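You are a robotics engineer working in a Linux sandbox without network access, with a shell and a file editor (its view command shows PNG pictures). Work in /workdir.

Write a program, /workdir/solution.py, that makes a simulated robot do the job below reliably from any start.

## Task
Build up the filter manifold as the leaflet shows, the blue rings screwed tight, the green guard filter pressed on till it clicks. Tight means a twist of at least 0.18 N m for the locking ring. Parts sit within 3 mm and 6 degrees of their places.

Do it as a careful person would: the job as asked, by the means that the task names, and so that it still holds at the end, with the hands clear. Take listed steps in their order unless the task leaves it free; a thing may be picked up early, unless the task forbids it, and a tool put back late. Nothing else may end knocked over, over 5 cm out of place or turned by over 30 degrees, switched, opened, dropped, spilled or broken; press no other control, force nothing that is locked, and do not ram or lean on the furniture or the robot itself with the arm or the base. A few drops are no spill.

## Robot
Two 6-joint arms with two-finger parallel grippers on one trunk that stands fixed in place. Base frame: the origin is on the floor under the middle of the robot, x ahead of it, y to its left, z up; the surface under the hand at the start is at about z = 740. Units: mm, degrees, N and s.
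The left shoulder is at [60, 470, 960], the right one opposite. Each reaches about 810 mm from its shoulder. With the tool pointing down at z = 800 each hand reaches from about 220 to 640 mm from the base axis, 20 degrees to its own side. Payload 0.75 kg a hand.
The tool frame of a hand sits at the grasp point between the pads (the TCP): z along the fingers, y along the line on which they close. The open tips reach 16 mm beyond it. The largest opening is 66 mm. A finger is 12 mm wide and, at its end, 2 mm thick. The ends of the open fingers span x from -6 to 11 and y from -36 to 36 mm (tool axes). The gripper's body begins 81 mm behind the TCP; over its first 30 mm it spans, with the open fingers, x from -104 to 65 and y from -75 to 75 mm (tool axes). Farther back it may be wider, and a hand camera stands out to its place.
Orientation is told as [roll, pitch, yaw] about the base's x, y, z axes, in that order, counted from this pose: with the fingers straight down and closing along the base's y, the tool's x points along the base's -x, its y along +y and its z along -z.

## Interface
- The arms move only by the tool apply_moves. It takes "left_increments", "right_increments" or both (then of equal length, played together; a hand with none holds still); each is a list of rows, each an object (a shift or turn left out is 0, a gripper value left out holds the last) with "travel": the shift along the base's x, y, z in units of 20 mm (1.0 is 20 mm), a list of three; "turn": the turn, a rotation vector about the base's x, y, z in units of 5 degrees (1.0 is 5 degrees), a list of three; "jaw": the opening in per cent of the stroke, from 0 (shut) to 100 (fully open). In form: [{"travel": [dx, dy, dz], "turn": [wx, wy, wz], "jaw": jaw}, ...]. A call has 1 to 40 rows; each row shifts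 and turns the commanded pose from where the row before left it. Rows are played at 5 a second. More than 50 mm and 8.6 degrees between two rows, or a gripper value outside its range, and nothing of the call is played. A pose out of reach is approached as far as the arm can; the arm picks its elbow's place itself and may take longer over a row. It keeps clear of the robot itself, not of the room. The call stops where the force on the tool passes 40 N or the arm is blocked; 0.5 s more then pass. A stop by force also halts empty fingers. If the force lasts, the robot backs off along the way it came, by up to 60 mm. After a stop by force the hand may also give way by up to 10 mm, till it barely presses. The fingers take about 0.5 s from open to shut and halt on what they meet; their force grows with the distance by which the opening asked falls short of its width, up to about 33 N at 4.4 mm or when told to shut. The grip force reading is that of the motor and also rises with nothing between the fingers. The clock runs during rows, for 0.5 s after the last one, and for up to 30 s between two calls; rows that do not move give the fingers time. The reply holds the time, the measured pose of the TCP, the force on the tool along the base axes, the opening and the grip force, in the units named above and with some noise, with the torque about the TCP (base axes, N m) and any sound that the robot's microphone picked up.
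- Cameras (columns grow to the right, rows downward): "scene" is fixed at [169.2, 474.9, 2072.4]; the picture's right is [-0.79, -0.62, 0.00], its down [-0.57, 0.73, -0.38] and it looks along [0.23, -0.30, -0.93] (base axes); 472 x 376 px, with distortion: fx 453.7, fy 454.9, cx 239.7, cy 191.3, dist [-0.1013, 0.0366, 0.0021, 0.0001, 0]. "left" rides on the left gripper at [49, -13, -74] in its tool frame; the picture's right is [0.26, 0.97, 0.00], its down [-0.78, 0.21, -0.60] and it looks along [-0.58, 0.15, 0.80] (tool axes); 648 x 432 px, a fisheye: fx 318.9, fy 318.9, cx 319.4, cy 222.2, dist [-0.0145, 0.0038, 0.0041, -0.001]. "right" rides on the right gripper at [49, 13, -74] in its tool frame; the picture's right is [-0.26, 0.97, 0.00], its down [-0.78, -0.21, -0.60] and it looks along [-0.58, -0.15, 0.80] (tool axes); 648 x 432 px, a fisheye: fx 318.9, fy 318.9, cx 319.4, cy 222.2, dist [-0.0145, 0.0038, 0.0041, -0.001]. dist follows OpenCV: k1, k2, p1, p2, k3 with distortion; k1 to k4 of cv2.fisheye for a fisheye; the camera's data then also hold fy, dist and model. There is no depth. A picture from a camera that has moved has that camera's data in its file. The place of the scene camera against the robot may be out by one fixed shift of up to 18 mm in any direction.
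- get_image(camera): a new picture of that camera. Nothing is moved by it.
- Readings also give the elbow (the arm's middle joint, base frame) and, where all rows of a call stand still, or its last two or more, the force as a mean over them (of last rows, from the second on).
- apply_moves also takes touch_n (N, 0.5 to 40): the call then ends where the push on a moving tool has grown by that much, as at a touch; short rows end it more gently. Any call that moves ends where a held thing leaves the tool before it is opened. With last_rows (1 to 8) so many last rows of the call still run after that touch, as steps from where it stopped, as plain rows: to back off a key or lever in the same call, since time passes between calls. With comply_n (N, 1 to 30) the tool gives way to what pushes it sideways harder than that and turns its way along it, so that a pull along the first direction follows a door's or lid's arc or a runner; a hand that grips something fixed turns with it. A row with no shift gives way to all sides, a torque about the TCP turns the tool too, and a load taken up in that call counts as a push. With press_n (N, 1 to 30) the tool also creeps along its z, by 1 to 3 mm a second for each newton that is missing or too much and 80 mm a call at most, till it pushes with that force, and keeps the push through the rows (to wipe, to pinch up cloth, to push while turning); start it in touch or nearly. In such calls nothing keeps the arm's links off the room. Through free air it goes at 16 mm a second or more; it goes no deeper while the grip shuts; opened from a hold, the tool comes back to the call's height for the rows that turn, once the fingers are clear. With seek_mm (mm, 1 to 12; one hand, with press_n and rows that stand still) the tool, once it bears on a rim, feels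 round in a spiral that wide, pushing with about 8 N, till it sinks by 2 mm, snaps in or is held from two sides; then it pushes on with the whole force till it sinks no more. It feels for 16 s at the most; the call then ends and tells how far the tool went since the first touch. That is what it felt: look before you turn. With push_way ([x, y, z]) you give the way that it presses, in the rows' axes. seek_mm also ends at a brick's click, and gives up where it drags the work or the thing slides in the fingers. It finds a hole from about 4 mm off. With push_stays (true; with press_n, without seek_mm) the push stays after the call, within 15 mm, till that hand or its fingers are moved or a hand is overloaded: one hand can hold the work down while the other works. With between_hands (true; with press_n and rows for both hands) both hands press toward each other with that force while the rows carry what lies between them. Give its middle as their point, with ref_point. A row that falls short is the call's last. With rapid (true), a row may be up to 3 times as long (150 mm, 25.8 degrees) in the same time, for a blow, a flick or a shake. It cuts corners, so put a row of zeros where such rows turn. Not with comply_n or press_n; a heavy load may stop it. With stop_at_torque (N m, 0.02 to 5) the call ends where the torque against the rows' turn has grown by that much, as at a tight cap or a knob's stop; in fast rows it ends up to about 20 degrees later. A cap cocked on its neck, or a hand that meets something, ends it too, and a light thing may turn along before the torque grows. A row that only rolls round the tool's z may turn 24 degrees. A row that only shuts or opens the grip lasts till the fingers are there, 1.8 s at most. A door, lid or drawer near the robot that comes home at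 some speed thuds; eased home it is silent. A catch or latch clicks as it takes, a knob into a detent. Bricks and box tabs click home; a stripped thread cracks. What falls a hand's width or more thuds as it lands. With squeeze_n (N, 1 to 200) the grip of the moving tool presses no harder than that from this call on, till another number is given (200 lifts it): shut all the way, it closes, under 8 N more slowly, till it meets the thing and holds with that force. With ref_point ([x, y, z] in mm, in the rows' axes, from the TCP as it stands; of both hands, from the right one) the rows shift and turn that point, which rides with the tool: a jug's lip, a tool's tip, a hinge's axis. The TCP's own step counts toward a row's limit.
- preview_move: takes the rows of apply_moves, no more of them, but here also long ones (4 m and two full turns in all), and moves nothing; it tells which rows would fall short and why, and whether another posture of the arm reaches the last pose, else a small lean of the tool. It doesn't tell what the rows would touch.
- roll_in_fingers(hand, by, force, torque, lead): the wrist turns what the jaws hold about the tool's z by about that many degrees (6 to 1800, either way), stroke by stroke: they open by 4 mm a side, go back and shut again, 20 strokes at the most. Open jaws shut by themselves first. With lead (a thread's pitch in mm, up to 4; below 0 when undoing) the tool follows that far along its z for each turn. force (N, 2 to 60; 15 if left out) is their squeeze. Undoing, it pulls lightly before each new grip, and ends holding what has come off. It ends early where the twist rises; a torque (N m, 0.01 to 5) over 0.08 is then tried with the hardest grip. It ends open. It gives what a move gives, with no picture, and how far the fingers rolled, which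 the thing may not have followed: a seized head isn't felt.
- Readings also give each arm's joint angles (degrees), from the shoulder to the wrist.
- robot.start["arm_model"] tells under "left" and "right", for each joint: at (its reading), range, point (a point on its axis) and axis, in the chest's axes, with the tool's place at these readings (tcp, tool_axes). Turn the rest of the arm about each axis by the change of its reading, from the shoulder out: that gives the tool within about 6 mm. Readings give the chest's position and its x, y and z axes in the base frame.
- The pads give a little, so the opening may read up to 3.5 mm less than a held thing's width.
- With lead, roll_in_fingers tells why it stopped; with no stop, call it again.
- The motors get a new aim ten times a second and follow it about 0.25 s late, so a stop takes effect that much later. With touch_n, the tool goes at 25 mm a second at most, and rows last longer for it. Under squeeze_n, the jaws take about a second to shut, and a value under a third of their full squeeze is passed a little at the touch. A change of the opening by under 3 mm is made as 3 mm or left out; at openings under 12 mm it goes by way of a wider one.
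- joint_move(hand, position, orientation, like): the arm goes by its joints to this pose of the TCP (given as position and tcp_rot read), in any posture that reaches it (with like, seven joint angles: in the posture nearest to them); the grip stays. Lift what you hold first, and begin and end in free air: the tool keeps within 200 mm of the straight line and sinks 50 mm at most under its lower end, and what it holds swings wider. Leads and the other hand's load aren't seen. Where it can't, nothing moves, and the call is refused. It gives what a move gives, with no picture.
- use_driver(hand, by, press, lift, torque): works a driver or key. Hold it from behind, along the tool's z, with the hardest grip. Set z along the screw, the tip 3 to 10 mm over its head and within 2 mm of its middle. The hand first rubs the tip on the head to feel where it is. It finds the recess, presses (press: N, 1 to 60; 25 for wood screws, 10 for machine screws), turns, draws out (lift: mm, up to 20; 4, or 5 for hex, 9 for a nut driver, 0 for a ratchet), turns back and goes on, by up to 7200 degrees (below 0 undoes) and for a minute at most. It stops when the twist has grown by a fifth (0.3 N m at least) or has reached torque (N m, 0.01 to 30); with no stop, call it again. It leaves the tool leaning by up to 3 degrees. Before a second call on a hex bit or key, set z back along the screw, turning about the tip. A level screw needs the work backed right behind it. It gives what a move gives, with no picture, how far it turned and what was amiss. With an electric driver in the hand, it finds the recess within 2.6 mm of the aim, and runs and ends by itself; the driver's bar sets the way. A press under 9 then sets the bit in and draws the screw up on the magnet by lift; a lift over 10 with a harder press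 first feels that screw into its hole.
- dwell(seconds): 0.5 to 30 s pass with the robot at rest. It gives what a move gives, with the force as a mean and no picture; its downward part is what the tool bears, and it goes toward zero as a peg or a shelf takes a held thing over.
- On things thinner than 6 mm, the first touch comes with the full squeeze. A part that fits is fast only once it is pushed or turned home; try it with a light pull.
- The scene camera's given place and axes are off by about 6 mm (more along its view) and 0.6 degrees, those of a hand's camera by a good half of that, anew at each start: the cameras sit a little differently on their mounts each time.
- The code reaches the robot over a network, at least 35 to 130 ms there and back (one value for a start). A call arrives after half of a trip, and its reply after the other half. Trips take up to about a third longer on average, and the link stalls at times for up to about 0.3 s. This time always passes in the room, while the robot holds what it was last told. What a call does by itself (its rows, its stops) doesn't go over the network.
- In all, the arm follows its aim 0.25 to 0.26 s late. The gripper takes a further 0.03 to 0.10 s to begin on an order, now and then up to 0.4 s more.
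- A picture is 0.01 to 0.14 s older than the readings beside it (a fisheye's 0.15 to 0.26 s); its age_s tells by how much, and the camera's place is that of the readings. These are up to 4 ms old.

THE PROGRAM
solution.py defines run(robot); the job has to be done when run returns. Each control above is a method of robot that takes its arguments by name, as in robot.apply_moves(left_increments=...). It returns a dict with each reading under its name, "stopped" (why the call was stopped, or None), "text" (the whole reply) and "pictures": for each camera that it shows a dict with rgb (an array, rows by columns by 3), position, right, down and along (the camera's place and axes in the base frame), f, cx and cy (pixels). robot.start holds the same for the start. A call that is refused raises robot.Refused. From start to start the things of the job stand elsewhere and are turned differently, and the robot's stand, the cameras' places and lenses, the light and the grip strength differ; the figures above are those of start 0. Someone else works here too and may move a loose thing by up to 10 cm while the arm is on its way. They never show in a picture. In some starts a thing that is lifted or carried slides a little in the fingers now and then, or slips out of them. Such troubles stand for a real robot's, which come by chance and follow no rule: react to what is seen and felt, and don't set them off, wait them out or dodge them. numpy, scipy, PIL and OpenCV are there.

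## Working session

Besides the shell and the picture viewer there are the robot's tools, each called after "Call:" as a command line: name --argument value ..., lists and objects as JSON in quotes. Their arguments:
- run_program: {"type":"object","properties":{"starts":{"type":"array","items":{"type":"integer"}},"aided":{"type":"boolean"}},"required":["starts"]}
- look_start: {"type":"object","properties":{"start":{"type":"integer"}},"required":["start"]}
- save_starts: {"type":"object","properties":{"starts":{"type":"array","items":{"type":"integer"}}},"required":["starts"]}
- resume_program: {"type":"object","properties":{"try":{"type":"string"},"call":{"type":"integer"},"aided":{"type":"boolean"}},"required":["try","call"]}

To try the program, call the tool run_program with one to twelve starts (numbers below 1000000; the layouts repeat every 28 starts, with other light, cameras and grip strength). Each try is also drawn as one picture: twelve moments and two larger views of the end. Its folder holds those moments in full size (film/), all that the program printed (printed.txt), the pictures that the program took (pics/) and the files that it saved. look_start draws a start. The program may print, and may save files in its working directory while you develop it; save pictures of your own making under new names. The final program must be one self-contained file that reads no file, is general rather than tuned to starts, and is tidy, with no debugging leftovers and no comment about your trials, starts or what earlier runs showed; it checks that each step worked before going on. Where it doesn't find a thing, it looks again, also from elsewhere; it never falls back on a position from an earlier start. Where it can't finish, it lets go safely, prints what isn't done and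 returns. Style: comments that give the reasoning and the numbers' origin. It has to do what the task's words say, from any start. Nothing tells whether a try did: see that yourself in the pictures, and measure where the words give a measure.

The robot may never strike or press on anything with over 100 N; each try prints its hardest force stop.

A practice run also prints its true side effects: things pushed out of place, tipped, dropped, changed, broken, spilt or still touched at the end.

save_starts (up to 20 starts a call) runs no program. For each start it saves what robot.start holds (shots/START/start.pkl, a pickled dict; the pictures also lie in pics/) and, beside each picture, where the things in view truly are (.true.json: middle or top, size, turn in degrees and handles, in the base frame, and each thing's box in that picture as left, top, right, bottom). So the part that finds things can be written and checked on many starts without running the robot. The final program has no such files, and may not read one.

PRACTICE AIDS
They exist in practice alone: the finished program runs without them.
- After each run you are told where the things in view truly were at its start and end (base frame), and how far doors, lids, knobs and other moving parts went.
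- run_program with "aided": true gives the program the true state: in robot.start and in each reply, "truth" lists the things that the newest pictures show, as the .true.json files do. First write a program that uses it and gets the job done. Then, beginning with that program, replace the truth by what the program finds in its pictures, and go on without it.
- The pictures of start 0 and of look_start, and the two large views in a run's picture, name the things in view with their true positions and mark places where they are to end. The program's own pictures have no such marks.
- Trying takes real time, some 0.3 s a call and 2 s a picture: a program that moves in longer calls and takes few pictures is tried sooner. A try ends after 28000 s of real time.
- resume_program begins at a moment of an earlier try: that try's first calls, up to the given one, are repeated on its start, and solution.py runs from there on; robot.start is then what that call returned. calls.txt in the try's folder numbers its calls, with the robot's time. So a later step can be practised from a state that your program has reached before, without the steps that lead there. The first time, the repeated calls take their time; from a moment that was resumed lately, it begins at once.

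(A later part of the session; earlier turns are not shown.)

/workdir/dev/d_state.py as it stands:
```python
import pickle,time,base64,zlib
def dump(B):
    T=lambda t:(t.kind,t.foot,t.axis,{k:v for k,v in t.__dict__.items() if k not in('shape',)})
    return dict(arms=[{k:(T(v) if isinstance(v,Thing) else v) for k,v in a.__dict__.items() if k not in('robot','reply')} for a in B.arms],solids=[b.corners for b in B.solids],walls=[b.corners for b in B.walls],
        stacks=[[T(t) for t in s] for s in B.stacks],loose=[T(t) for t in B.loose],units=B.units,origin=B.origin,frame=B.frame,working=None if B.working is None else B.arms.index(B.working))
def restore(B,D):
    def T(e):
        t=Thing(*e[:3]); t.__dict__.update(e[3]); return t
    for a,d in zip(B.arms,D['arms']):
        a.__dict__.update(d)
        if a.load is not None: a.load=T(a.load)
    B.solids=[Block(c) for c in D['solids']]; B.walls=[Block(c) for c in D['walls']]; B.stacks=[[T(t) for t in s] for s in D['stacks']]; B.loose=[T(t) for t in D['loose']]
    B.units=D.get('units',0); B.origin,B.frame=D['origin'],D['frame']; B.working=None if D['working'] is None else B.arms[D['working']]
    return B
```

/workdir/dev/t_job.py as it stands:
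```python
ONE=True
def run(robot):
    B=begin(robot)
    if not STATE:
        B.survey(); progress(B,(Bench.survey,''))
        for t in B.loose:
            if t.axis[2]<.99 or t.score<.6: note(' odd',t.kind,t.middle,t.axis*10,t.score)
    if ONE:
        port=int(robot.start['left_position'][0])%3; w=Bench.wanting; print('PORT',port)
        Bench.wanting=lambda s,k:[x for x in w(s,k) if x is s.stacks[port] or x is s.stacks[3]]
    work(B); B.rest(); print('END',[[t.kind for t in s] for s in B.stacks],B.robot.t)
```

```bash
cd /workdir; cat dev/src/80_ring.py dev/src/90_job.py dev/src/60_bench.py; cat dev/src/t_job.py dev/src/d_run.py dev/src/d_state.py dev/build.py
```

```text
# ----------------------------------------------------------------------------- the locking ring

# The head turns freely in its bung, so a ring can be run down on the manifold but not tightened
# there, and both hands don't reach every port. So the filter is lifted out by its ring, the
# other hand holds its head against the twist, and it is set back.
THREAD = 5.0  # mm that the ring goes down, in two turns
TWIST = 0.38  # N m as read; friction adds up to 0.1, so this is well over the 0.18 asked for

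# Where the hands meet when the left one has the ring (the right one mirrors it): the ring's
# middle, and the heading and tilt of the filter, which stays upright enough to keep its frit.
MEETING, MEETING_HEADING, MEETING_TILT = (400, 120, 1100), 60 * DEG, 42 * DEG
HOLDER_HEIGHT, HOLDER_SLANT = 47.0, 103 * DEG  # on the head's plain barrel, from a little below


def orbit(arm, thing, R, turns):
    """Joints that pinch the thing with the tool's axes R turned about it by each of these angles."""
    R = spin(np.multiply.outer(turns, thing.axis)) @ R
    return arm.joints(grasp_place(thing, R), R, slack=8 * DEG)


def plan_strokes(bench, thing, slants):
    """The arm, its tool's axes at the start and the angle of the longest easy stroke round a ring."""
    offers = []
    for arm in bench.arms:
        costs = grasp_costs(arm, thing, bench.obstacles(thing), 60)
        offers += [(cost + (SLANTS[i] / (30 * DEG)) ** 2, arm, grasp_axes(thing.axis, SLANTS[i], TURNS[first]),
                    steps * TURNS[1]) for i in slants for cost, first, steps in [best_stroke(costs[i])]]
    cost, *stroke = min(offers, key=lambda offer: offer[0])
    note('STROKES', stroke[0].side, 'slant %.0f' % (angle(stroke[1][:, 2], -UP) / DEG), stroke[2] / DEG, cost)  #D
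    if not np.isfinite(cost):
        raise Trouble("no hand can turn this ring")
    return stroke


def run_down(bench, stack):
    """Screw the ring down on the manifold till the picture shows it well on the thread."""
    head, _, funnel, ring = stack[2:]
    bench.scene = ring.middle
    arm, R, sweep = plan_strokes(bench, ring, np.flatnonzero(np.abs(SLANTS) < GRIPS["ring"].slant))
    turns = np.linspace(0, -sweep, int(sweep / (14 * DEG)) + 1)
    for total in (720, 360, 360, 360):
        reach_for(bench, arm, ring, R)
        upright = Thing("ring", stack[0].foot * (1, 1, 0) / 2 + ring.foot * (0.5, 0.5, 1))
        for count in range(int(np.ceil(total * DEG / sweep))):
            way = orbit(arm, upright, R, turns)
            if count:
                arm.follow([(q, 18) for q in way[-2::-1]])
            grip(arm, 0)
            note(' stroke', rel(arm, arm.at(PINCH) - upright.at(10)), arm.width, end='')  #D
            if arm.width < GRIPS["ring"].width - 3:
                let_go(arm, 66)
                raise Trouble("the fingers missed the ring")
            # Pressed down with 10 N, the head sticks in its bung more than the ring does on the head.
            arm.follow([(q + arm.yielding(q, PINCH, 10), 14) for q in way[1:]], rest=False)
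            note('', rel(arm, arm.at(PINCH) - upright.at(10)), np.array(arm.reply[arm.side + '_contact_force']), arm.reply[arm.side + '_ft_torque'])  #D
            let_go(arm, 66)
            upright.foot[2] = max(upright.foot[2] - 1.5 * sweep / (2 * np.pi), head.foot[2] + 58)
        back_off(arm)
        view = bench.look(arm)
        for thing in (funnel, ring):
            locate(thing, view, bench.things(thing), 4.5, 3, 0.03)
        gone = SEATS["ring"].rise - (ring.foot - funnel.foot) @ funnel.axis
        note('GONE', gone, ring.score, funnel.score, ring.foot, funnel.foot); shot(bench, view, stack, 'run_down')  #D
        if min(ring.score, funnel.score) < 0.3:
            break
        if gone > 0.55 * THREAD:
            stack[2:] = [Thing("unit", head.foot, head.axis)]
            bench.units += 1
            return
    raise Trouble("the ring did not take on its thread")


def holder_pose(unit_, sign=None):
    R = grasp_axes(unit_.axis, HOLDER_SLANT, 0.0)
    return grasp_place(unit_, R, HOLDER_HEIGHT), R


def present(bench, arm):
    """Hold the filter out to the other hand; gives the angle through which this one can turn there."""
    axis = about(2, arm.sign * MEETING_HEADING) @ about(1, MEETING_TILT) @ UP
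    goal = Thing("unit", np.multiply(MEETING, (1, arm.sign, 1)) - axis * 66, axis)
    p, R = carry_poses(arm, goal)
    gaps = hand_room(p, R, 66, bench.obstacles() + hand_blocks(*holder_pose(goal)))
    costs = np.where(gaps > -2, np.nan_to_num(strain(arm.joints(p, R)), nan=np.inf) + 24 / (np.abs(gaps + 2) + 1) ** 1.3,
                     np.inf)
    cost, first, steps = best_stroke(costs)
    note('MEET', TURNS[first] / DEG, steps, cost, gaps[first], gaps[first - steps])  #D
    if not np.isfinite(cost):
        raise Trouble("the hands can't meet with the ring held so")
    bench.travel(arm, arm.joints(p[first], R[first]))
    inspect(bench, arm)
    return min(steps, 5) * TURNS[1]


def take_head(bench, holder, filter_):
    """Close the free hand on the head of the filter that the other one holds out."""
    p, R = holder_pose(filter_)
    way = route(holder, holder.joints(p - HOVER * R[:, 2], R, slack=8 * DEG), 66, bench.obstacles() + [filter_])
    holder.follow([(q, 40) for q in way], 66)
    for back, reach in ((20, 9), (0, 3)):
        view = bench.look(holder)
        was = filter_.copy()  #D
        found = locate(filter_, view, (), reach, reach / 2, 0.03)
        note('holder sees', filter_.foot - was.foot, found); shot(bench, view, [filter_], 'holder')  #D
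        if found < 0.4:
            raise Trouble("the filter does not hang whole from its ring")
        p, R = holder_pose(filter_)
        glide(holder, p - back * R[:, 2], R, step=7)
    for _ in range(3):
        if np.abs((holder.tool()[0] - p) @ R).max() > 1.8:
            glide(holder, p, R, step=5)
    grip(holder, 0)
    note('holder shut', (holder.tool()[0] - p) @ R, holder.width)  #D
    if abs(holder.width - GRIPS["head"].width) > 3.5:
        raise Trouble("the second hand did not get the head")


def twist(arm, holder, sweep):
    """Turn the ring against the held head, stroke by stroke, till both wrists feel the twist."""
    filter_, (p, R) = carried(arm), arm.tool()
    turns = spin(np.multiply.outer(np.arange(0, -sweep - 1e-6, -5 * DEG), filter_.axis))
    way = arm.joints(filter_.foot + turns @ (p - filter_.foot), turns @ R, slack=8 * DEG)
    way = way[np.isfinite(way).all(1)]
    for _ in range(int(720 * DEG / sweep)):
        at_rest = np.array(arm.reply[holder.side + "_ft_torque"])
        for q in way[1:]:
            arm.follow([(q, 10)], rest=False)
            holder.read(arm.reply)
            felt = arm.reply[arm.side + "_ft_torque"] @ filter_.axis
            held = (at_rest - arm.reply[holder.side + "_ft_torque"]) @ filter_.axis
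            print('[%.2f %.2f]' % (felt, held), end='')  #D
            if felt > TWIST and held > 0.6 * TWIST:
                return
        load = arm.load
        let_go(arm, 66)
        arm.follow([(q, 14) for q in way[-2::-3]] + [(way[0], 14)])
        grip(arm, 0)
        note('regrip', arm.width)  #D
        if arm.width > GRIPS["unit"].width - 3:
            arm.load = load
        else:
            raise Trouble("the fingers missed the ring")
    raise Trouble("the ring does not come tight")


def tighten(bench, stack):
    filter_ = stack[2]
    bench.scene = filter_.middle
    arm, R, _ = plan_strokes(bench, filter_, np.flatnonzero(np.abs(SLANTS) < GRIPS["unit"].slant))
    holder = bench.arms[arm is bench.arms[0]]
    bench.loose.append(stack.pop())
    pick(bench, arm, filter_, R)
    shift(arm, UP * 15)
    sweep = present(bench, arm)
    try:
        take_head(bench, holder, carried(arm))
        twist(arm, holder, sweep)
        filter_.tight = True
        arm.aim(arm.q, 8)
    finally:
        holder.read(arm.reply if holder.reply["time"] < arm.reply["time"] else holder.reply)
        let_go(holder, 66)
        back_off(holder)
        holder.follow([(posture(holder, *REST), 40)])
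    arm.read(holder.reply)
    inspect(bench, arm)
    deliver(bench, arm, stack)
# ----------------------------------------------------------------------------- the job

def next_step(bench):
    """(function, argument) of the first thing that the leaflet's order leaves to do."""
    if any(thing.kind == "unit" for thing in bench.loose):
        return fetch, "unit"
    for stack in bench.stacks:
        if stack[-1].kind == "ring":
            return run_down, stack
        if stack[-1].kind == "unit" and not stack[-1].tight:
            return tighten, stack
    for kind in STEPS:
        if bench.wanting(kind) and any(thing.kind == kind for thing in bench.loose):
            for thing in bench.loose:
                if thing.kind in STEPS[max(2, STEPS.index(kind) + 1):] and thing.weighed != kind and thing.weighed is not True:
                    return make_way, thing, kind
            return fetch, kind
    return None


def get_clear(bench):
    """After a trouble, take the hand out from among things: straight up if laden, else backward."""
    arm = bench.working
    for _ in range(5 if arm else 0):
        p, R = arm.tool()
        if hand_room(p, R, arm.width, bench.obstacles(), arm.load and arm.load.skin) > 12 and p[2] > TABLE + 60:
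            break
        shift(arm, 25 * (UP if arm.load else -R[:, 2]), 6)


def work(bench):
    troubles = 0
    while troubles < 12:
        try:
            laden = [arm for arm in bench.arms if arm.load]
            if laden:
                carry_on(bench, laden[0])
                continue
            if bench.missing():
                note('HUNT', bench.missing())  #D
                bench.hunt(bench.scene)
                note('hunted', bench.missing())  #D
            step = next_step(bench)
            if step is None:
                return
            step[0](bench, *step[1:])
            progress(bench, step)  #D
        except Trouble as trouble:
            print("trying again:", trouble)
            troubles += 1
            with contextlib.suppress(Trouble):
                get_clear(bench)
# ----------------------------------------------------------------------------- the bench

STEPS = ("guard", "bung", "head", "frit", "funnel", "ring", "lid")  # the leaflet's order
COUNTS = {kind: 1 if kind == "guard" else 3 for kind in STEPS}
UNIT = ("head", "frit", "funnel", "ring")

# What each part is put on; how far its foot then lies above that one's foot (mm, measured in
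# pictures of fitted parts; the ring before it is turned); and the push (N) that seats it.
Seat = collections.namedtuple("Seat", "on rise push")
SEATS = {"guard": Seat("nipple", 46.4, 24), "bung": Seat("cup", 46.0, 10), "head": Seat("bung", -2.0, 4),
         "frit": Seat("head", 62.5, 0), "funnel": Seat("frit", 3.5, 0), "ring": Seat("funnel", -3.2, 0),
         "unit": Seat("bung", -2.0, 4), "lid": Seat("unit", 120.0, 0)}


def seat_on(stack, kind):
    """The part as it is to sit on the stack. Above the head all is centred on that, not on the frit."""
    base = stack[2] if kind in UNIT[1:] else stack[-1]
    rise = sum(SEATS[name].rise for name in (UNIT[1:UNIT.index(kind) + 1] if kind in UNIT[1:] else [kind]))
    return Thing(kind, base.at(rise), base.axis if base.kind != "bung" else UP)


# Poses of the left hand (the right one mirrors them) for the first look round: x, y, z, and
# heading, tilt and roll in degrees. They cover the arm's side, high enough for an arm that is
# not yet calibrated, and differ enough to tell the errors of its joints apart.
SURVEY = [(280, 430, 980, 0, -8, 0), (440, 440, 980, 0, 0, 0), (590, 410, 980, -10, 12, 0),
          (560, 140, 970, -20, 22, 0), (430, 130, 970, -25, 0, 0), (280, 130, 980, -15, -8, 0),
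          (430, 290, 940, -95, 15, 0), (470, 130, 920, -42, 42, 0), (470, 150, 950, -40, 22, -70),
          (400, 260, 940, 45, 15, 0)]
REST = (250, 500, 1040, 0, 0, 0)  # out of the other arm's way and sight


def posture(arm, x, y, z, heading, tilt, roll):
    R = about(2, arm.sign * heading * DEG) @ about(1, -tilt * DEG) @ DOWN @ about(2, arm.sign * roll * DEG)
    return arm.joints(np.array([x, arm.sign * y, z], float), R)


class Bench:
    """What is known of the work place, and the looking that keeps it up to date."""

    def __init__(self, robot):
        self.robot = robot
        self.arms = [Arm(robot, "left"), Arm(robot, "right")]
        self.solids, self.walls = [], [Block(corners) for corners in ROBOT]
        self.stacks, self.loose = [], []  # each stack: its cup or nipple, then what sits on it
        self.doubtful = []  # likenesses of parts that were too faint to be sure of
        self.units = 0  # how many rings have been screwed on
        self.origin, self.frame = None, None
        self.scene = None  # where a part was last handled
        self.working = None  # the arm that is away from its rest

    def things(self, *but):
        """Everything on the bench that can hide something."""
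        return [thing for thing in self.solids + self.loose + sum(self.stacks, []) if thing not in but]

    def obstacles(self, *but):
        return self.things(*but) + self.walls

    def missing(self):
        """The kinds of which a part's place isn't known."""
        parts = self.loose + sum(self.stacks, []) + [arm.load for arm in self.arms if arm.load]
        known = collections.Counter(thing.kind for thing in parts)
        known.update(UNIT * self.units)
        return [kind for kind, count in {**COUNTS, "unit": self.units}.items() if known[kind] < count]

    def wanting(self, kind):
        return [stack for stack in self.stacks if stack[-1].kind == SEATS[kind].on]

    def cells(self):
        grid = box(np.arange(BENCH_X[0] + 30, 370, CELL), np.arange(BENCH_Y[0] + 30, BENCH_Y[1], CELL), [20])
        return self.origin + grid @ self.frame.T

    def look(self, arm):
        return View(arm, self.robot.get_image(camera=arm.side)["pictures"][arm.side])

    def travel(self, arm, goal, jaw=None):
        """Take the arm to these joints round everything known, the other arm resting meanwhile."""
        if self.working not in (arm, None):
            self.rest()
        self.working = arm
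        load = None if arm.load is None else arm.load.skin
        way = route(arm, goal, max(arm.width, jaw or 0), self.obstacles(), load)
        arm.follow([(q, 40) for q in way], jaw)

    def rest(self):
        if self.working is not None:
            self.travel(self.working, posture(self.working, *REST), jaw=66)
            self.working = None

    def view_from(self, point, distance, shunned=(), arms=None):
        """A picture of the point by the arm that gets it best, from another side than those shunned."""
        offers = [(*vantage(arm, point, distance, self.obstacles(), [view.eye for view in shunned]), arm)
                  for arm in arms or self.arms]
        cost, q, arm = min(offers, key=lambda offer: offer[0] + 2 * (offer[2] is not self.working))
        if not np.isfinite(cost):
            raise Unseen("no pose shows that place")
        self.travel(arm, q, jaw=66)
        return self.look(arm)

    def survey(self):
        """Look round with both hands; calibrate the arms; find the fixtures and the parts."""
        views, (left, right) = [], self.arms
        right.follow([(posture(right, *REST), 45)])
        for arm in self.arms:
            for pose in SURVEY:
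                arm.follow([(posture(arm, *pose), 45)])
                views.append(self.look(arm))
            place_camera(arm, views[-len(SURVEY):])
            if arm is left:
                arm.follow([(posture(arm, *REST), 45)])
        self.working = right
        self.understand(views)
        for arm, y in ((right, -130), (right, -20), (left, 20), (left, 130)):
            views.append(self.view_from(self.origin + self.frame @ (0, y, 60), 190, views[20:][-1:], [arm]))
        self.calibrate(views, common_spots(views))
        self.doubtful = []
        self.search(views, self.cells())
        return views

    def understand(self, views):
        pairs = common_spots(views)
        calibrate_roughly(self.arms, views, pairs)
        seats = find_manifold(views, box(np.arange(300, 650, CELL), np.arange(-270, 400, CELL), [TABLE + 50]))
        if seats is None:
            raise Trouble("the manifold was not found")
        self.stacks = [[seat] for seat in seats]
        for seat in seats:
            refit(seat, views, seats, spread=(3, 3, 1), tilt=0.001)
        self.lay_out(views, pairs)
        self.search(views, self.cells(), thorough=False)
        self.calibrate(views, pairs)

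    def lay_out(self, views, pairs):
        cups = np.array([stack[0].foot for stack in self.stacks[:3]])
        along = unit((cups[2] - cups[0]) * (1, 1, 0))
        self.origin, self.frame = np.r_[cups.mean(0)[:2], TABLE], np.array([np.cross(along, UP), along, UP]).T
        solids, walls = fixtures(self.origin, self.frame)
        for view in views:
            view.overlook([])
        self.solids = solids + [find_leaflet(views, pairs)]
        self.walls = walls + [Block(corners) for corners in ROBOT]

    def calibrate(self, views, pairs):
        marks = [stack[0] for stack in self.stacks] + [
            thing for thing in self.loose
            if thing.kind != "head" and thing.axis[2] > 0.999 and abs(thing.foot[2] - TABLE) < 2]
        for mark in marks:
            mark.axis = UP
        calibrate_finely(views, pairs, marks, self.things())
        self.lay_out(views, pairs)
        for thing in self.loose:
            if thing not in marks:
                refit(thing, views, self.things(), spread=(3, 3, 3), tilt=0.1)

    def search(self, views, cells, thorough=True):
        """Look in these pictures and squares for the parts whose place isn't known.

        The likely poses are tried first: standing, then any rest, then leaning on something."""
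        for stage, coloured in itertools.product(range(3 if thorough else 1), (True, False)):
            kinds, found = [kind for kind in self.missing() if (kind in COLOURS) == coloured], []
            if not kinds:
                continue
            for view in views:
                view.overlook(self.things())
            places = [] if coloured else busy_cells(cells, views)
            for kind in kinds:
                shape = SHAPES[kind]
                poses = shape.poses([[0], shape.rests[1:], np.radians([25, 120, 150])][stage])
                poses += [(UP, shape.middle + RACK_FLOOR)] * (stage == 1)
                if coloured:
                    places = [place for place in blob_places(kind, views)
                              if np.linalg.norm(cells - place, axis=1).min() < CELL
                              and all(thing.gap(place) > 5 for thing in self.loose if thing.kind == kind)]
                found += candidates(kind, poses, places, views, 10, self.things())
                if kind == "frit" and stage == 0:  # on its post, or slid off that and leaning on it
                    posts = self.origin + box([FRIT_STAND], np.arange(-90, 91, CELL), [POST]) @ self.frame.T
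                    poses = [(axis, height + 4) for axis, height in shape.poses([27 * DEG])]
                    found += candidates(kind, poses + [(UP, POST + shape.middle)], posts, views, 8)
            self.accept(found, views, tilt=0.1 if stage else 0.02)

    def accept(self, found, views, tilt, least=SURE):
        """Fit these guesses to the pictures and keep the good ones; the rest may be worth a closer look."""
        fitted = []
        for thing, seen_by in zip(found, views_of([thing.middle for thing in found], views, 6)):
            options = dict(views=seen_by, others=self.things(), spread=(10, 10, 3), tilt=tilt)
            if fit(thing, **options) > 0.3:
                # A barrel looks alike from both ends: the rival with more edges beyond chance wins.
                rivals = [thing] if thing.kind == "frit" else [thing, thing.flipped()]
                fitted.append(max(rivals, key=lambda rival: (fit(rival, **options) - 0.35) * rival.seen))
        for thing in sorted(fitted, key=lambda thing: -thing.score):
            if thing.kind in self.missing() and not any(clash(thing, other) for other in self.things()):
                (self.loose if thing.score > least else self.doubtful).append(thing)

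    def review(self, views):
        """Forget the loose parts that these pictures show to be gone."""
        for thing, seen_by in zip(list(self.loose), views_of([thing.middle for thing in self.loose], views, 3)):
            trial = thing.copy()
            if fit(trial, seen_by, self.things(thing), spread=(2, 2, 1), tilt=0.02) < 0.3 and trial.seen > 60:
                self.loose.remove(thing)

    def look_closer(self, least):
        doubts, self.doubtful = best_of([(thing.score, thing) for thing in self.doubtful
                                         if thing.kind in self.missing() and thing.score > 0.38], 4), []
        for _, thing in doubts:
            if thing.kind in self.missing() and not any(clash(thing, other) for other in self.things()):
                views = []
                for _ in range(3):
                    views += self.views_from([thing.middle], 170, views)
                self.accept([thing], views, 0.1, least)

    def views_from(self, points, distance, shunned=()):
        """Pictures of those of the points that an arm can get to see."""
        views = []
        for point in points:
            with contextlib.suppress(Unseen):
                views.append(self.view_from(point, distance, shunned))
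        return views

    def hunt(self, centre):
        """Look till every part's place is known: round the centre, if any, then all over the bench."""
        cells, views = self.cells(), []
        if centre is not None:
            centre = np.r_[centre[:2], TABLE + 20]
            for _ in range(3):
                views += self.views_from([centre], 270, views)
            self.doubtful = []
            self.review(views)
            self.search(views, cells[np.linalg.norm(cells - centre, axis=1) < 200])
        # The search goes up one side and down the other; each round looks from new sides.
        tour = self.origin + np.array([(x, y, 20) for i, y in enumerate(range(-500, 501, 167))
                                       for x in (-110, 60, 230)[::(-1) ** i]]) @ self.frame.T
        for least in (SURE - 0.04, SURE - 0.08):
            self.look_closer(least)
            if self.missing():
                views += self.views_from(tour, 270, views[-len(tour):])
                self.review(views)
                self.search(views, cells)
        self.look_closer(SURE - 0.1)
"""build.py main.py [checkpoint.pkl] | build.py final"""
import sys,glob,base64,zlib,pickle
D='/workdir/dev/'
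parts=[open(f).read() for f in sorted(glob.glob(D+'src/[0-9]*.py'))]
if sys.argv[1]=='final': parts=[''.join(l for l in p.splitlines(True) if not l.rstrip().endswith('#D')) for p in parts]
else:
    state=''
    if len(sys.argv)>2:
        raw=open(sys.argv[2],'rb').read(); state=base64.b64encode(zlib.compress(raw)).decode(); print('call',pickle.loads(raw)[0])
    parts+=[f'STATE={state!r}',open(D+'d_state.py').read(),open(D+'d_run.py').read(),open(D+sys.argv[1]).read()]
open('/workdir/solution.py','w').write('\n\n'.join(p.rstrip('\n')+'\n' for p in parts))cat: dev/src/t_job.py: No such file or directory
cat: dev/src/d_run.py: No such file or directory
cat: dev/src/d_state.py: No such file or directory
```

```bash
cd /workdir/dev; cat t_job.py d_run.py d_state.py t_id.py; cat vs.py; cat src/50_plan.py
```

```text
ONE=True
def run(robot):
    B=begin(robot)
    if not STATE:
        B.survey(); progress(B,(Bench.survey,''))
        for t in B.loose:
            if t.axis[2]<.99 or t.score<.6: note(' odd',t.kind,t.middle,t.axis*10,t.score)
    if ONE:
        port=int(robot.start['left_position'][0])%3; w=Bench.wanting; print('PORT',port)
        Bench.wanting=lambda s,k:[x for x in w(s,k) if x is s.stacks[port] or x is s.stacks[3]]
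    work(B); B.rest(); print('END',[[t.kind for t in s] for s in B.stacks],B.robot.t)
np.set_printoptions(precision=1,suppress=True,linewidth=200)
class Proxy:
    def __init__(s,robot,n=0): s.r=robot; s.n=n; s.start=robot.start; s.Refused=robot.Refused; s.t=0; s.log=[]
    def __getattr__(s,k):
        f=getattr(s.r,k)
        def g(**kw):
            rep=f(**kw); s.n+=1; s.t=rep.get('time',s.t); s.log.append((s.n,k,kw,{a:b for a,b in rep.items() if a not in('pictures','text')})); return rep
        return g
def checkpoint(B,name):
    B.arms[0].read(B.robot.dwell(seconds=0.5)); pickle.dump((B.robot.n,dump(B)),open(f'ck_{name}.pkl','wb')); print('CHECK',name,B.robot.n,'t',B.robot.t,'cpu %.0f'%time.process_time())
def begin(robot):
    if STATE:
        n,D=pickle.loads(zlib.decompress(base64.b64decode(STATE))); return restore(Bench(Proxy(robot,n)),D)
    return Bench(Proxy(robot))
def draw(v,things=(),others=(),s=2):
    im=cv2.resize(v.rgb[...,::-1],None,fx=s,fy=s,interpolation=cv2.INTER_CUBIC)
    for t in things:
        m=v.match(t,list(things)+list(others),2)
        if m:
            for u in v.project(m[0]): cv2.circle(im,tuple(np.round(((u+.5)*s-.5)*16).astype(int)),12,(0,255,255) if t.kind not in('lid','frit','funnel') else (255,0,255),-1,shift=4)
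    return im[::-1,::-1].copy()
def shot(B,v,things,name):
    cv2.imwrite(f'v{B.robot.n:04d}_{name}.jpg',draw(v,things,B.things()))
def tell(arm,tag=''):
    r=arm.reply; s=arm.side; txt=r['text']; i=txt.find('time:')
    print('  ',tag,'p',arm.tool()[0],'F',np.array(r[s+'_contact_force']),'T',r[s+'_ft_torque'],'w',arm.width,r[s+'_gripper_force'],r['stopped'],{k:v for k,v in r.items() if not k.startswith(('left','right','chest','text','time','pictures','stopped','truth'))},txt[:i].replace('\n',' ')[:400])
def rel(arm,d):
    s=arm.sideways(); return np.array([d@np.cross(s,UP),d@s,d[2]])
def say(arm,off,point): print('(%.1f %.1f %.1f|%.0f)'%(*rel(arm,-off),arm.bearing()),end='')
def note(*a,end='\n'):
    f=lambda x:'%.2f'%x if isinstance(x,(float,np.floating)) else '['+' '.join(map(f,x))+']' if isinstance(x,list) else str(x)
    print(*map(f,a),end=end)
def progress(B,step):
    pickle.dump(B.robot.log,open('calls.pkl','wb'))
    pickle.dump((B.robot.n,dump(B)),open(f'ck_{B.robot.n}.pkl','wb')); print('== DONE',step[0].__name__,step[1] if isinstance(step[1],str) else '','call',B.robot.n,'t',B.robot.t,'cpu %.0f'%time.process_time(),flush=True)
import pickle,time,base64,zlib
def dump(B):
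    T=lambda t:(t.kind,t.foot,t.axis,{k:v for k,v in t.__dict__.items() if k not in('shape',)})
    return dict(arms=[{k:(T(v) if isinstance(v,Thing) else v) for k,v in a.__dict__.items() if k not in('robot','reply')} for a in B.arms],solids=[b.corners for b in B.solids],walls=[b.corners for b in B.walls],
        stacks=[[T(t) for t in s] for s in B.stacks],loose=[T(t) for t in B.loose],units=B.units,origin=B.origin,frame=B.frame,working=None if B.working is None else B.arms.index(B.working))
def restore(B,D):
    def T(e):
        t=Thing(*e[:3]); t.__dict__.update(e[3]); return t
    for a,d in zip(B.arms,D['arms']):
        a.__dict__.update(d)
        if a.load is not None: a.load=T(a.load)
    B.solids=[Block(c) for c in D['solids']]; B.walls=[Block(c) for c in D['walls']]; B.stacks=[[T(t) for t in s] for s in D['stacks']]; B.loose=[T(t) for t in D['loose']]
    B.units=D.get('units',0); B.origin,B.frame=D['origin'],D['frame']; B.working=None if D['working'] is None else B.arms[D['working']]
    return B
def run(robot):
    B=begin(robot); rng=np.random.default_rng(int(robot.start['left_position'][0]*10))
    L,Rr=B.arms; Rr.follow([(posture(Rr,*REST),45)]); P=np.array([3,0,55.]); S=[]
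    try:
      for arm,poses in ((L,[(390,0,915,-50,7,0),(390,195,915,-30,0,60),(540,45,915,-40,25,0)]),(Rr,[(440,60,915,-40,10,-40)])):
        for pose in poses:
            q=posture(arm,*pose)
            if not np.isfinite(q).all(): print('skip',pose); continue
            arm.follow([(q,40)]); p,R=arm.tool(q); print('POSE',pose)
            for k in range(7):
                glide(arm,p,R,10); goal=p+R@P-UP*34+rng.normal(size=3)*2
                glide(arm,goal+UP*16-R@P,R,5,rest=False); e0=rel(arm,arm.at(P)-goal)
                for n in range(10):
                    off=goal-arm.at(P); say(arm,off,P); ok=np.linalg.norm(off[:2])<.8
                    if ok and off[2]>-1.5: break
                    arm.nudge(P,np.r_[.9*off[:2],.75*off[2] if ok else .7*(off[2]+1.5)])
                print(' >',end=''); e=[]
                for m in (4,8):
                    goal=goal-UP*m; off=goal-arm.at(P); arm.nudge(P,off*(.8,.8,1)); say(arm,goal-arm.at(P),P); e+=list(rel(arm,arm.at(P)-goal))
                print(); S.append([n,*e0,*e])
        arm.follow([(posture(arm,*REST),45)])
    finally:
        pickle.dump(B.robot.log,open('calls.pkl','wb'))
    print(' '*2500); np.set_printoptions(precision=2); S=np.reshape(S,(4,7,-1)); print(S.mean(1)); print(S.std(1))
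import sys,glob,cv2,numpy as np
d=sys.argv[1]; fs=[f for f in sorted(glob.glob(f'/workdir/runs/{d}*/v*.jpg')) if len(sys.argv)<3 or any(a in f for a in sys.argv[2].split(','))]
if len(sys.argv)>3: fs=eval('fs['+sys.argv[3]+']')
ims=[]
for f in fs:
    im=cv2.imread(f)[200:864,290:1010]; im=cv2.resize(im,None,fx=.6,fy=.6,interpolation=cv2.INTER_AREA); cv2.putText(im,f.split('/')[-1][1:-4],(3,14),0,.5,(0,255,0),1); ims.append(im)
n=min(4,len(ims)); ims+=[ims[0]*0]*(-len(ims)%n); cv2.imwrite('/tmp/a.png',np.vstack([np.hstack(ims[i:i+n]) for i in range(0,len(ims),n)]))
# ----------------------------------------------------------------------------- planning

PINCH = np.array([3.0, 0, 11])  # the middle between the pads, 5 mm behind the tips (tool frame)
SLANTS = np.arange(-172.5, 181, 7.5) * DEG
TURNS, FINE_TURNS = np.arange(0, 360, 15) * DEG, np.arange(0, 360, 5) * DEG
HOVER = 65.0  # from this far back the hand camera shows a part whole, clear of the fingers
CRAMPED = 1.5  # mm of room, beyond what is asked to spare, that are too few for the wide opening

# Where each part is taken: the height of the pinch on its outline, its width there, the
# squeeze (N), and the most that the fingers may slant against its axis when it is fitted.
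Grip = collections.namedtuple("Grip", "height width squeeze slant")
GRIPS = {"guard": Grip(24.5, 43.6, 200, 38 * DEG), "bung": Grip(24, 42, 20, 38 * DEG),
         "head": Grip(48, 49.8, 200, 46 * DEG), "frit": Grip(6.5, 35.8, 200, 38 * DEG),
         "funnel": Grip(45, 42.6, 200, 46 * DEG), "ring": Grip(10, 58.2, 200, 46 * DEG),
         "unit": Grip(67.8, 58.2, 200, 46 * DEG), "lid": Grip(19, 13.4, 200, 46 * DEG)}

# The gripper's body as seen by the other hand (tool frame): rails, the two cameras, the wrist.
BODY = [((-32, 32), (-75, 75), (-115, -81)), ((-107, -30), (-26, 26), (-140, -85)),
        ((30, 68), (-32, 32), (-110, -70)), ((-38, 38), (-42, 42), (-230, -115))]
ROBOT = [box((-230, 182), (-600, 600), (760, 835)), box((-40, 135), (395, 545), (835, 990)),
         box((-40, 135), (-545, -395), (835, 990))]


def opening(kind, cramped=False):
    return min(66.0, GRIPS[kind].width + (9 if cramped else 18))


@functools.lru_cache(None)
def hand_points(width):
    """Points on the hand, and the extra room (mm) that each asks for: more far from the tips."""
    points = []
    for z in (16.1, 10, 3, -5, -14, -24, -34, -44, -52, -66):
        x0, x1, y0, y1 = (np.interp(-z, -FINGER[[0, 1, 3, 4], 0], FINGER[[0, 1, 3, 4], k]) for k in range(1, 5))
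        across = np.linspace(x0, x1, int((x1 - x0) / 11) + 2)
        points += [box(across, side * (width / 2 + np.array([y0, y1])), [z]) for side in (-1, 1)]
    for solid in BODY:
        grid = box(*(np.linspace(low, high, int((high - low) / 24) + 2) for low, high in solid))
        points.append(grid[np.isclose(grid[..., None], solid).any((1, 2))])
    points = np.vstack(points)
    return points, np.interp(-points[:, 2], (0, 70), (0, 7))


def room(X, spare, obstacles, most=30.0, floor=TABLE - 4):
    """The least gap between each set of points (..., n, 3) and the bench or the obstacles.

    The bench counts as 4 mm lower, as its height is well known and touching it does no harm."""
    flat = X.reshape(-1, 3)
    x, y, z = columns = np.ascontiguousarray(flat.T, np.float32)
    gaps, least, greatest = flat[:, 2] - floor, columns.min(1), columns.max(1)
    for obstacle in obstacles:
        skin = obstacle.skin
        low, high = np.float32(skin.min(0) - most - 8), np.float32(skin.max(0) + most + 8)
        if (low < greatest).all() and (high > least).all():
            near = np.flatnonzero((z < high[2]) & (x > low[0]) & (x < high[0]) & (y > low[1]) & (y < high[1]))
            gaps[near] = np.minimum(gaps[near], obstacle.gap(flat[near]))
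    return np.minimum((gaps.reshape(X.shape[:-1]) - spare).min(-1), most)


def hand_room(p, R, width, obstacles, load=None, care=1.0, most=30.0):
    """The gap round the hand in these poses, with the points of a load (tool frame)."""
    points, spare = hand_points(round(width))
    spare = care * spare
    if load is not None:
        points, spare = np.vstack([points, load]), np.r_[spare, np.zeros(len(load))]
    return room(p[..., None, :] + points @ np.swapaxes(R, -1, -2), spare, obstacles, most)


def strain(q):
    """How awkward a posture is: near the joints' ends, or far from those of the calibration."""
    margin = np.minimum(q - LOWEST, HIGHEST - q) / DEG
    return ((np.maximum(0, 1 - margin / 14) ** 2).sum(-1) * 2
            + (q[..., 3] / (70 * DEG)) ** 2 + (q[..., 5] / (120 * DEG)) ** 2)


def gap_cost(gap):
    return np.where(gap > 0.5, 24 / (np.abs(gap) + 1) ** 1.3 - 0.4, np.inf)


def pose_costs(arm, p, R, kind, obstacles, rise=45.0):
    """What it costs to handle a part in these tool poses; infinite where the hand can't get in and out.

    The open hand comes and goes along its fingers, the laden one from `rise` mm above. Where
    it is cramped, a narrower opening and less room to spare will do, at a price."""
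    back = R[..., 2]
    ways = np.stack([p, p - HOVER * back, p + UP * rise, p - 0.4 * HOVER * back, p + UP * rise / 2])
    costs = strain(arm.joints(ways[:3], np.stack([R] * 3))).max(0) + 4 * (1 + back[..., 2]) ** 2
    good = np.isfinite(costs) & (back[..., 2] < -np.cos(63 * DEG))
    costs[~good] = np.inf
    if good.any():
        ways, R = ways[:, good], R[good]
        gap = hand_room(ways, R, opening(kind), obstacles, most=14).min(0)
        extra, cramped = gap_cost(gap), (gap > -9) & (gap <= CRAMPED)
        if cramped.any():
            gap = hand_room(ways[:, cramped], R[cramped], opening(kind, True), obstacles, care=0.4, most=10).min(0)
            extra[cramped] = 7 + gap_cost(gap)
        costs[good] += extra
    return costs


def jaw_for(p, R, kind, obstacles):
    return opening(kind, hand_room(np.array([p, p - 0.4 * HOVER * R[:, 2]]), np.array([R, R]), opening(kind),
                                   obstacles).min() <= CRAMPED)


def grasp_axes(axis, slant=SLANTS[:, None], turn=TURNS):
    """Tool axes that pinch a thing across its axis, slanted against it and turned about it."""
    return frame_of(axis) @ about(2, turn) @ about(1, -slant) @ DOWN


def grasp_place(thing, R, height=None):
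    return thing.at(height or GRIPS[thing.kind].height) - R @ PINCH


def grasp_costs(arm, thing, obstacles, rise=45.0, turns=TURNS):
    """Costs by slant and turn."""
    R = grasp_axes(thing.axis, turn=turns)
    return pose_costs(arm, grasp_place(thing, R), R, thing.kind, obstacles, rise)


def best_stroke(costs):
    """(cost, first index, steps) of the best clockwise sweep through these costs by turn."""
    return min((costs[np.arange(first - steps, first + 1)].max() + 30 / steps, first, steps)
               for first in range(len(TURNS)) for steps in range(1, 9))


def hand_blocks(p, R):
    """An open hand as an obstacle for the other."""
    return [Block(p + corners @ R.T)
            for corners in [box(*solid) for solid in BODY] + [block.corners for block in finger_blocks(66)]]


def route(arm, goal, width, obstacles, load=None):
    """Joint waypoints to the goal: straight if that is clear, else with the shoulder raised between."""
    best, most = None, -np.inf
    ends = np.array([arm.q, goal])
    at_ends = hand_room(*arm.tool(ends), width, obstacles, load)
    for first, second in sorted(itertools.product((0, 7, 14, 24, 36), repeat=2), key=sum):
        way = np.array([ends[0], *(ends - np.outer((first, second), np.eye(6)[1]) * DEG), ends[1]])
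        q = np.vstack([np.linspace(a, b, int(np.abs(b - a).max() / (2.5 * DEG)) + 2)
                       for a, b in zip(way, way[1:])])
        p, R = arm.tool(q)
        # The arm cuts corners and trails by up to 20 mm; near the ends there may be less room.
        wanted = np.minimum(22, (at_ends - 1 + 0.15 * np.linalg.norm(p[:, None] - p[[0, -1]], axis=2)).min(1))
        margin = (hand_room(p, R, width, obstacles, load) - wanted).min()
        if margin > most:
            best, most = [b for a, b in zip(way, way[1:]) if np.abs(b - a).max() > 1e-6], margin
        if margin >= 0:
            break
    if most < -12:
        raise Trouble("no clear way for the %s arm" % arm.side)
    return best or [goal]


def vantage(arm, point, distance, obstacles, shunned=(), load=None):
    """(cost, joints) of the best pose to see the point from, unlike the shunned eyes."""
    R = about(2, TURNS) @ about(1, -np.arange(-15, 50, 10)[:, None] * DEG) @ DOWN
    way = R @ unit(np.array([0, 0, 80.0]) - arm.lens)  # just below the fingertips in the picture
    eye = point - way * distance
    p = eye - R @ arm.lens
    q = arm.joints(p, R)
    costs = np.nan_to_num(strain(q) + 0.4 * np.abs(q - arm.q).sum(-1), nan=np.inf)
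    for other in shunned:
        costs += 6 * np.maximum(0, 1 - angle(way, unit(point - other)) / (40 * DEG))
    good = np.isfinite(costs)
    if good.any():
        sight = point - way[good][:, None] * np.arange(45, distance, 8)[:, None]
        costs[good] += (np.where(hand_room(p[good], R[good], 66, obstacles, load) > 18, 0, np.inf)
                        + 0.3 * np.maximum(0, 18 - room(sight, 0, obstacles)))
    best = np.unravel_index(costs.argmin(), costs.shape)
    return costs[best], q[best]
```

```bash
cd /workdir/dev; sed -n 1,210p src/20_shapes.py
```

```text
# ----------------------------------------------------------------------------- shapes

class Shape:
    """A round thing: its half outline as (radius, height) corners, anticlockwise, in mm.

    `faint` lists the corners that make no visible edge."""

    def __init__(self, outline, faint=()):
        self.outline, self.faint = np.array(outline, float), faint
        self.radius, self.top = self.outline.max(0)
        self.middle = (self.outline[:, 1].min() + self.top) / 2
        self.size = np.hypot(self.radius, self.top - self.middle)
        # Signed distances on a 0.25 mm grid: to the thing, and to it with its hollows filled.
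        mask = np.zeros((1000, 500), np.uint8)
        cv2.fillPoly(mask, [np.round((self.outline + [0, 80]) * 64).astype(np.int32)], 1, shift=4)
        self.hollow, self.filled = (
            np.float16(cv2.distanceTransform(1 - solid, cv2.DIST_L2, 5)
                       - cv2.distanceTransform(solid, cv2.DIST_L2, 5)) / 4
            for solid in (mask, np.maximum.accumulate(mask[:, ::-1], 1)[:, ::-1].copy()))
        self.skin = np.array([(r * np.cos(a), r * np.sin(a), z)
                              for one, two in zip(self.outline, np.roll(self.outline, -1, 0))
                              for r, z in np.linspace(one, two, int(np.linalg.norm(two - one) / 12) + 1, False)
                              for a in np.linspace(0, 2 * np.pi, int(r * 0.7) + 1, False)])
        # It can rest on each side of its hull, and safely on those that are wide for its height:
        # these are the tilts of the axis.
        hull = ConvexHull(np.vstack([self.outline, self.outline * (-1, 1)]) - (0, self.middle))
        sides = sorted((np.arccos(-nz), np.linalg.norm(np.diff(hull.points[ends], axis=0)), -depth)
                       for (nr, nz, depth), ends in zip(hull.equations, hull.simplices) if nr > -1e-6)
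        self.rests = [tilt for tilt, width, _ in sides if width > 7]
        self.safe_rests = [tilt for tilt, width, height in sides if width > 0.5 * height]

    def poses(self, tilts, step=15 * DEG):
        """(axis, height of the middle) when it touches a level top with its axis so tilted."""
        r, z = self.outline.T
        return [(about(2, heading) @ about(1, tilt) @ UP,
                 (r * np.sin(tilt) - (z - self.middle) * np.cos(tilt)).max())
                for tilt in tilts for heading in (np.arange(0, 6.28, step) if np.sin(tilt) > 0.1 else [0])]

    @staticmethod
    def cell(r, z):
        return np.clip(z * 4 + 320.5, 0, 999).astype(int), np.minimum(r * 4 + 0.5, 499).astype(int)

    def hides(self, eye, X):
        """Which of the points (in the shape's frame) it hides from the eye."""
        way = unit(eye - X)
        nearest = ((UP * self.middle - X) * way).sum(1, keepdims=True)
        along = np.clip(nearest + np.arange(-self.size, self.size, 1.2), 0.8,
                        np.linalg.norm(eye - X, axis=1, keepdims=True))
        P = X[:, None] + way[:, None] * along[..., None]
        return (self.hollow[self.cell(np.hypot(P[..., 0], P[..., 1]), P[..., 2])] < -0.45).any(1)

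    @functools.lru_cache(None)
    def contour(self, slant, distance):
        """Points and directions of the edges seen from an eye in the x-z plane, 4 px apart."""
        eye = UP * self.middle + distance * np.array([np.sin(slant), 0, np.cos(slant)])
        spacing, rows = 4 * distance / 320, []
        for i, (r, z) in enumerate(self.outline):
            if r > 0 and i not in self.faint:
                for a in np.linspace(0, 2 * np.pi, int(np.clip(6.3 * r / spacing, 8, 80)), False):
                    rows.append([r * np.cos(a), r * np.sin(a), z, -np.sin(a), np.cos(a), 0])
            dr, dz = self.outline[(i + 1) % len(self.outline)] - (r, z)
            grazing = dz * r - dr * (z - eye[2])  # where the sight line just touches this wall
            if dz > 2 and abs(grazing) < dz * eye[0]:
                count = max(1, int(np.hypot(dr, dz) * np.sin(slant) / spacing))
                for t, side in itertools.product((np.arange(count) + 0.5) / count, (-1, 1)):
                    a = side * np.arccos(grazing / (dz * eye[0]))
                    out = np.array([np.cos(a), np.sin(a), 0])
                    rows.append([*((r + t * dr) * out + (z + t * dz) * UP), *(dr * out + dz * UP)])
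        rows = np.array(rows)
        rows = rows[~self.hides(eye, rows[:, :3])]
        return rows[:, :3], unit(rows[:, 3:])


SHAPES = {
    "guard": Shape([(0, 0), (8, 0), (8, 20), (21.8, 20), (21.8, 28), (4.2, 32), (4.2, 49), (0, 49)],
                   faint=[2, 5]),
    "bung": Shape([(5, 0), (13.4, 0), (15.6, 17), (21, 17), (21, 28), (5.6, 28), (5, 27)],
                  faint=[0, 2, 6]),
    "head": Shape([(0, 0), (4.5, 0), (4.5, 31.7), (10.3, 31.7), (24.9, 38), (24.9, 66), (19.4, 66),
                   (19.4, 62.5), (0, 62.5)], faint=[2]),
    "frit": Shape([(0, 0), (17.9, 0), (17.9, 6), (0, 6)]),
    "funnel": Shape([(20, 0), (24.3, 0), (24.3, 2.5), (21.3, 2.5), (21.3, 62), (20, 62)],
                    faint=[0, 3, 5]),
    "ring": Shape([(25.5, 0), (29.1, 0), (29.1, 17), (22, 17), (22, 11.5), (25.5, 11.5)]),
    # Head, frit, funnel and ring screwed together.
    "unit": Shape([(0, 0), (4.5, 0), (4.5, 31.7), (10.3, 31.7), (24.9, 38), (24.9, 57.8), (29.1, 57.8),
                   (29.1, 74.8), (21.3, 74.8), (21.3, 128), (20, 128), (20, 68.5), (0, 68.5)],
                  faint=[2, 5, 11]),
    "lid": Shape([(0, 0), (25, 0), (25, 11.2), (6.7, 11.2), (6.7, 25), (0, 25)]),
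    # The fixed things are given from the bench up.
    "cup": Shape([(0, 39), (19.2, 39), (19.2, 61.3), (15.8, 61.3), (15.8, 41), (0, 41)], faint=[4]),
    "nipple": Shape([(0, 30), (8, 30), (8, 45.2), (5, 45.2), (5, 57.5), (0, 57.5)], faint=[1]),
}


class Thing:
    """A round thing in the room: `foot` is height 0 of its outline, `axis` points up that outline."""

    def __init__(self, kind, foot, axis=UP):
        self.kind, self.shape = kind, SHAPES[kind]
        self.foot, self.axis = np.array(foot, float), np.array(axis, float)
        self.size = self.shape.size
        self.tight = False  # of a unit: its ring has been tightened
        self.weighed = False  # of a loose part: whether it has to make way has been decided
        self.score, self.seen = 0.0, 0  # of its last fit: the share of edge points met, and their number

    @classmethod
    def around(cls, kind, middle, axis=UP):
        return cls(kind, middle - axis * SHAPES[kind].middle, axis)

    @property
    def middle(self):
        return self.foot + self.axis * self.shape.middle

    @property
    def skin(self):
        """Points all over its surface."""
        return self.foot + self.shape.skin @ frame_of(self.axis).T

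    @property
    def bulk(self):
        """The same without an upright stem, which may stand in a hole of the rack."""
        return self.skin[(np.hypot(*self.shape.skin.T[:2]) > 6) | (self.axis[2] < 0.9)]

    def move(self, shift, turn=np.eye(3)):
        middle, self.axis = self.middle + shift, turn @ self.axis
        self.foot = middle - self.axis * self.shape.middle

    def copy(self):
        return Thing(self.kind, self.foot, self.axis)

    def at(self, height):
        return self.foot + self.axis * height

    def flipped(self):
        """Its likeness end for end, the widest part staying where it is."""
        r, z = self.shape.outline.T
        wide = z[r > 0.8 * r.max()]
        return Thing(self.kind, self.foot + self.axis * (wide.min() + wide.max()), -self.axis)

    def gap(self, X):
        d = X - self.foot
        z = d @ self.axis
        return self.shape.filled[self.shape.cell(np.sqrt(np.abs((d * d).sum(-1) - z * z)), z)]

    def hides(self, eye, X):
        frame = frame_of(self.axis)
        return self.shape.hides((eye - self.foot) @ frame, (X - self.foot) @ frame)

    def edges(self, eye):
        way = eye - self.middle
        distance = np.linalg.norm(way)
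        x = unit(way - self.axis * (way @ self.axis) + 1e-6)
        frame = np.array([x, np.cross(self.axis, x), self.axis])
        X, T = self.shape.contour(round(angle(way / distance, self.axis) / 0.04) * 0.04,
                                  1.15 ** round(np.log(distance) / np.log(1.15)))
        return self.foot + X @ frame, T @ frame


class Block:
    """A convex solid, the hull of its corners."""

    def __init__(self, corners):
        self.corners = np.array(corners, float)
        self.planes = ConvexHull(self.corners).equations
        alike = np.abs(self.planes[:, None] - self.planes).max(2) < 1e-4
        self.planes = self.planes[np.unique(alike.argmax(0))]
        self.middle = self.corners.mean(0)
        self.size = np.linalg.norm(self.corners - self.middle, axis=1).max()
        self.skin = self.bulk = self.corners

    def move(self, shift, turn=np.eye(3)):
        self.__init__(self.middle + shift + (self.corners - self.middle) @ turn.T)

    def edges(self, eye):
        on = np.abs(self.corners @ self.planes[:, :3].T + self.planes[:, 3]) < 0.05
        facing, X, T = self.planes[:, :3] @ eye + self.planes[:, 3] > 0, [], []
        for (a, on_a), (b, on_b) in itertools.combinations(zip(self.corners, on), 2):
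            if (on_a & on_b).sum() > 1 and (on_a & on_b & facing).any():
                count = int(np.linalg.norm(b - a) / 5) + 1
                X += list(np.linspace(a, b, 2 * count + 1)[1::2])
                T += [unit(b - a)] * count
        return np.reshape(X, (-1, 3)), np.reshape(T, (-1, 3))

    def gap(self, X):
        return (X @ self.planes[:, :3].T + self.planes[:, 3]).max(-1)

    def hides(self, eye, X, margin=-0.4):
        outside = self.planes[:, :3] @ eye + self.planes[:, 3] - margin
        slope = (X - eye) @ self.planes[:, :3].T + 1e-9
        meet = -outside / slope
        enter = np.where(slope < 0, meet, 0).max(-1)
        return enter < np.minimum(np.where(slope > 0, meet, 1).min(-1), 1)


def box(x, y, z):
    return np.array(list(itertools.product(x, y, z)), float)


# A finger's cross sections in the tool frame as (z, x from, x to, y from, y to), y counted
# outward from the opening. Fitted to its outline in the hand cameras at seven openings.
FINGER = np.array([(16.1, -1.7, 8.1, 0, 2), (-45, -23.7, 20.4, 6, 28.4),
                   (-44, -23, 24, 6, 28), (-52, -27, 30.5, 6.5, 33), (-81, -27, 30.5, 6.5, 36)])


@functools.lru_cache(None)
def finger_blocks(width):
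    return [Block(np.vstack([box((x0, x1), (side * (width / 2 + y0), side * (width / 2 + y1)), [z])
                             for z, x0, x1, y0, y1 in sections]))
            for side in (-1, 1) for sections in (FINGER[:2], FINGER[2:])]
```

```bash
cd /workdir; grep -ln "seek_mm\|press_n" dev/*.py dev/*/*.py 2>/dev/null; grep -l "seek_mm" runs/*/calls.txt | head; grep -l "press_n" runs/*/calls.txt | head; ls dev runs | head -150
```

```text
dev:
ba2.pkl
base0.py
build.py
d_run.py
d_state.py
fing.py
ident.py
kin0.py
lib.py
off.py
plot.py
src
t_a.py
t_id.py
t_job.py
t_move.py
t_survey.py
t_x.py
vs.py
x_common.py

runs:
003_start3
004_start13
005_start0
006_start0
007_start0
008_start0
009_start0
010_start0
011_start0
011_start31
011_start35
011_start41
012_start0
012_start29
012_start34
012_start35
013_start0
014_start0
015_start0
016_start0
017_start0
018_start0
019_start0
020_start0
021_start0
022_start0
023_start0
023_start29
023_start34
024_start0
025_start0
026_start0
027_start0
028_start0
029_start0
030_start0
031_start0
032_start0
033_start32
033_start33
033_start36
033_start37
033_start39
033_start40
033_start43
033_start44
033_start46
033_start47
033_start49
033_start50
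034_start33
034_start36
034_start39
034_start40
035_start33
035_start36
036_start36
037_start36
038_start36
039_start36
```

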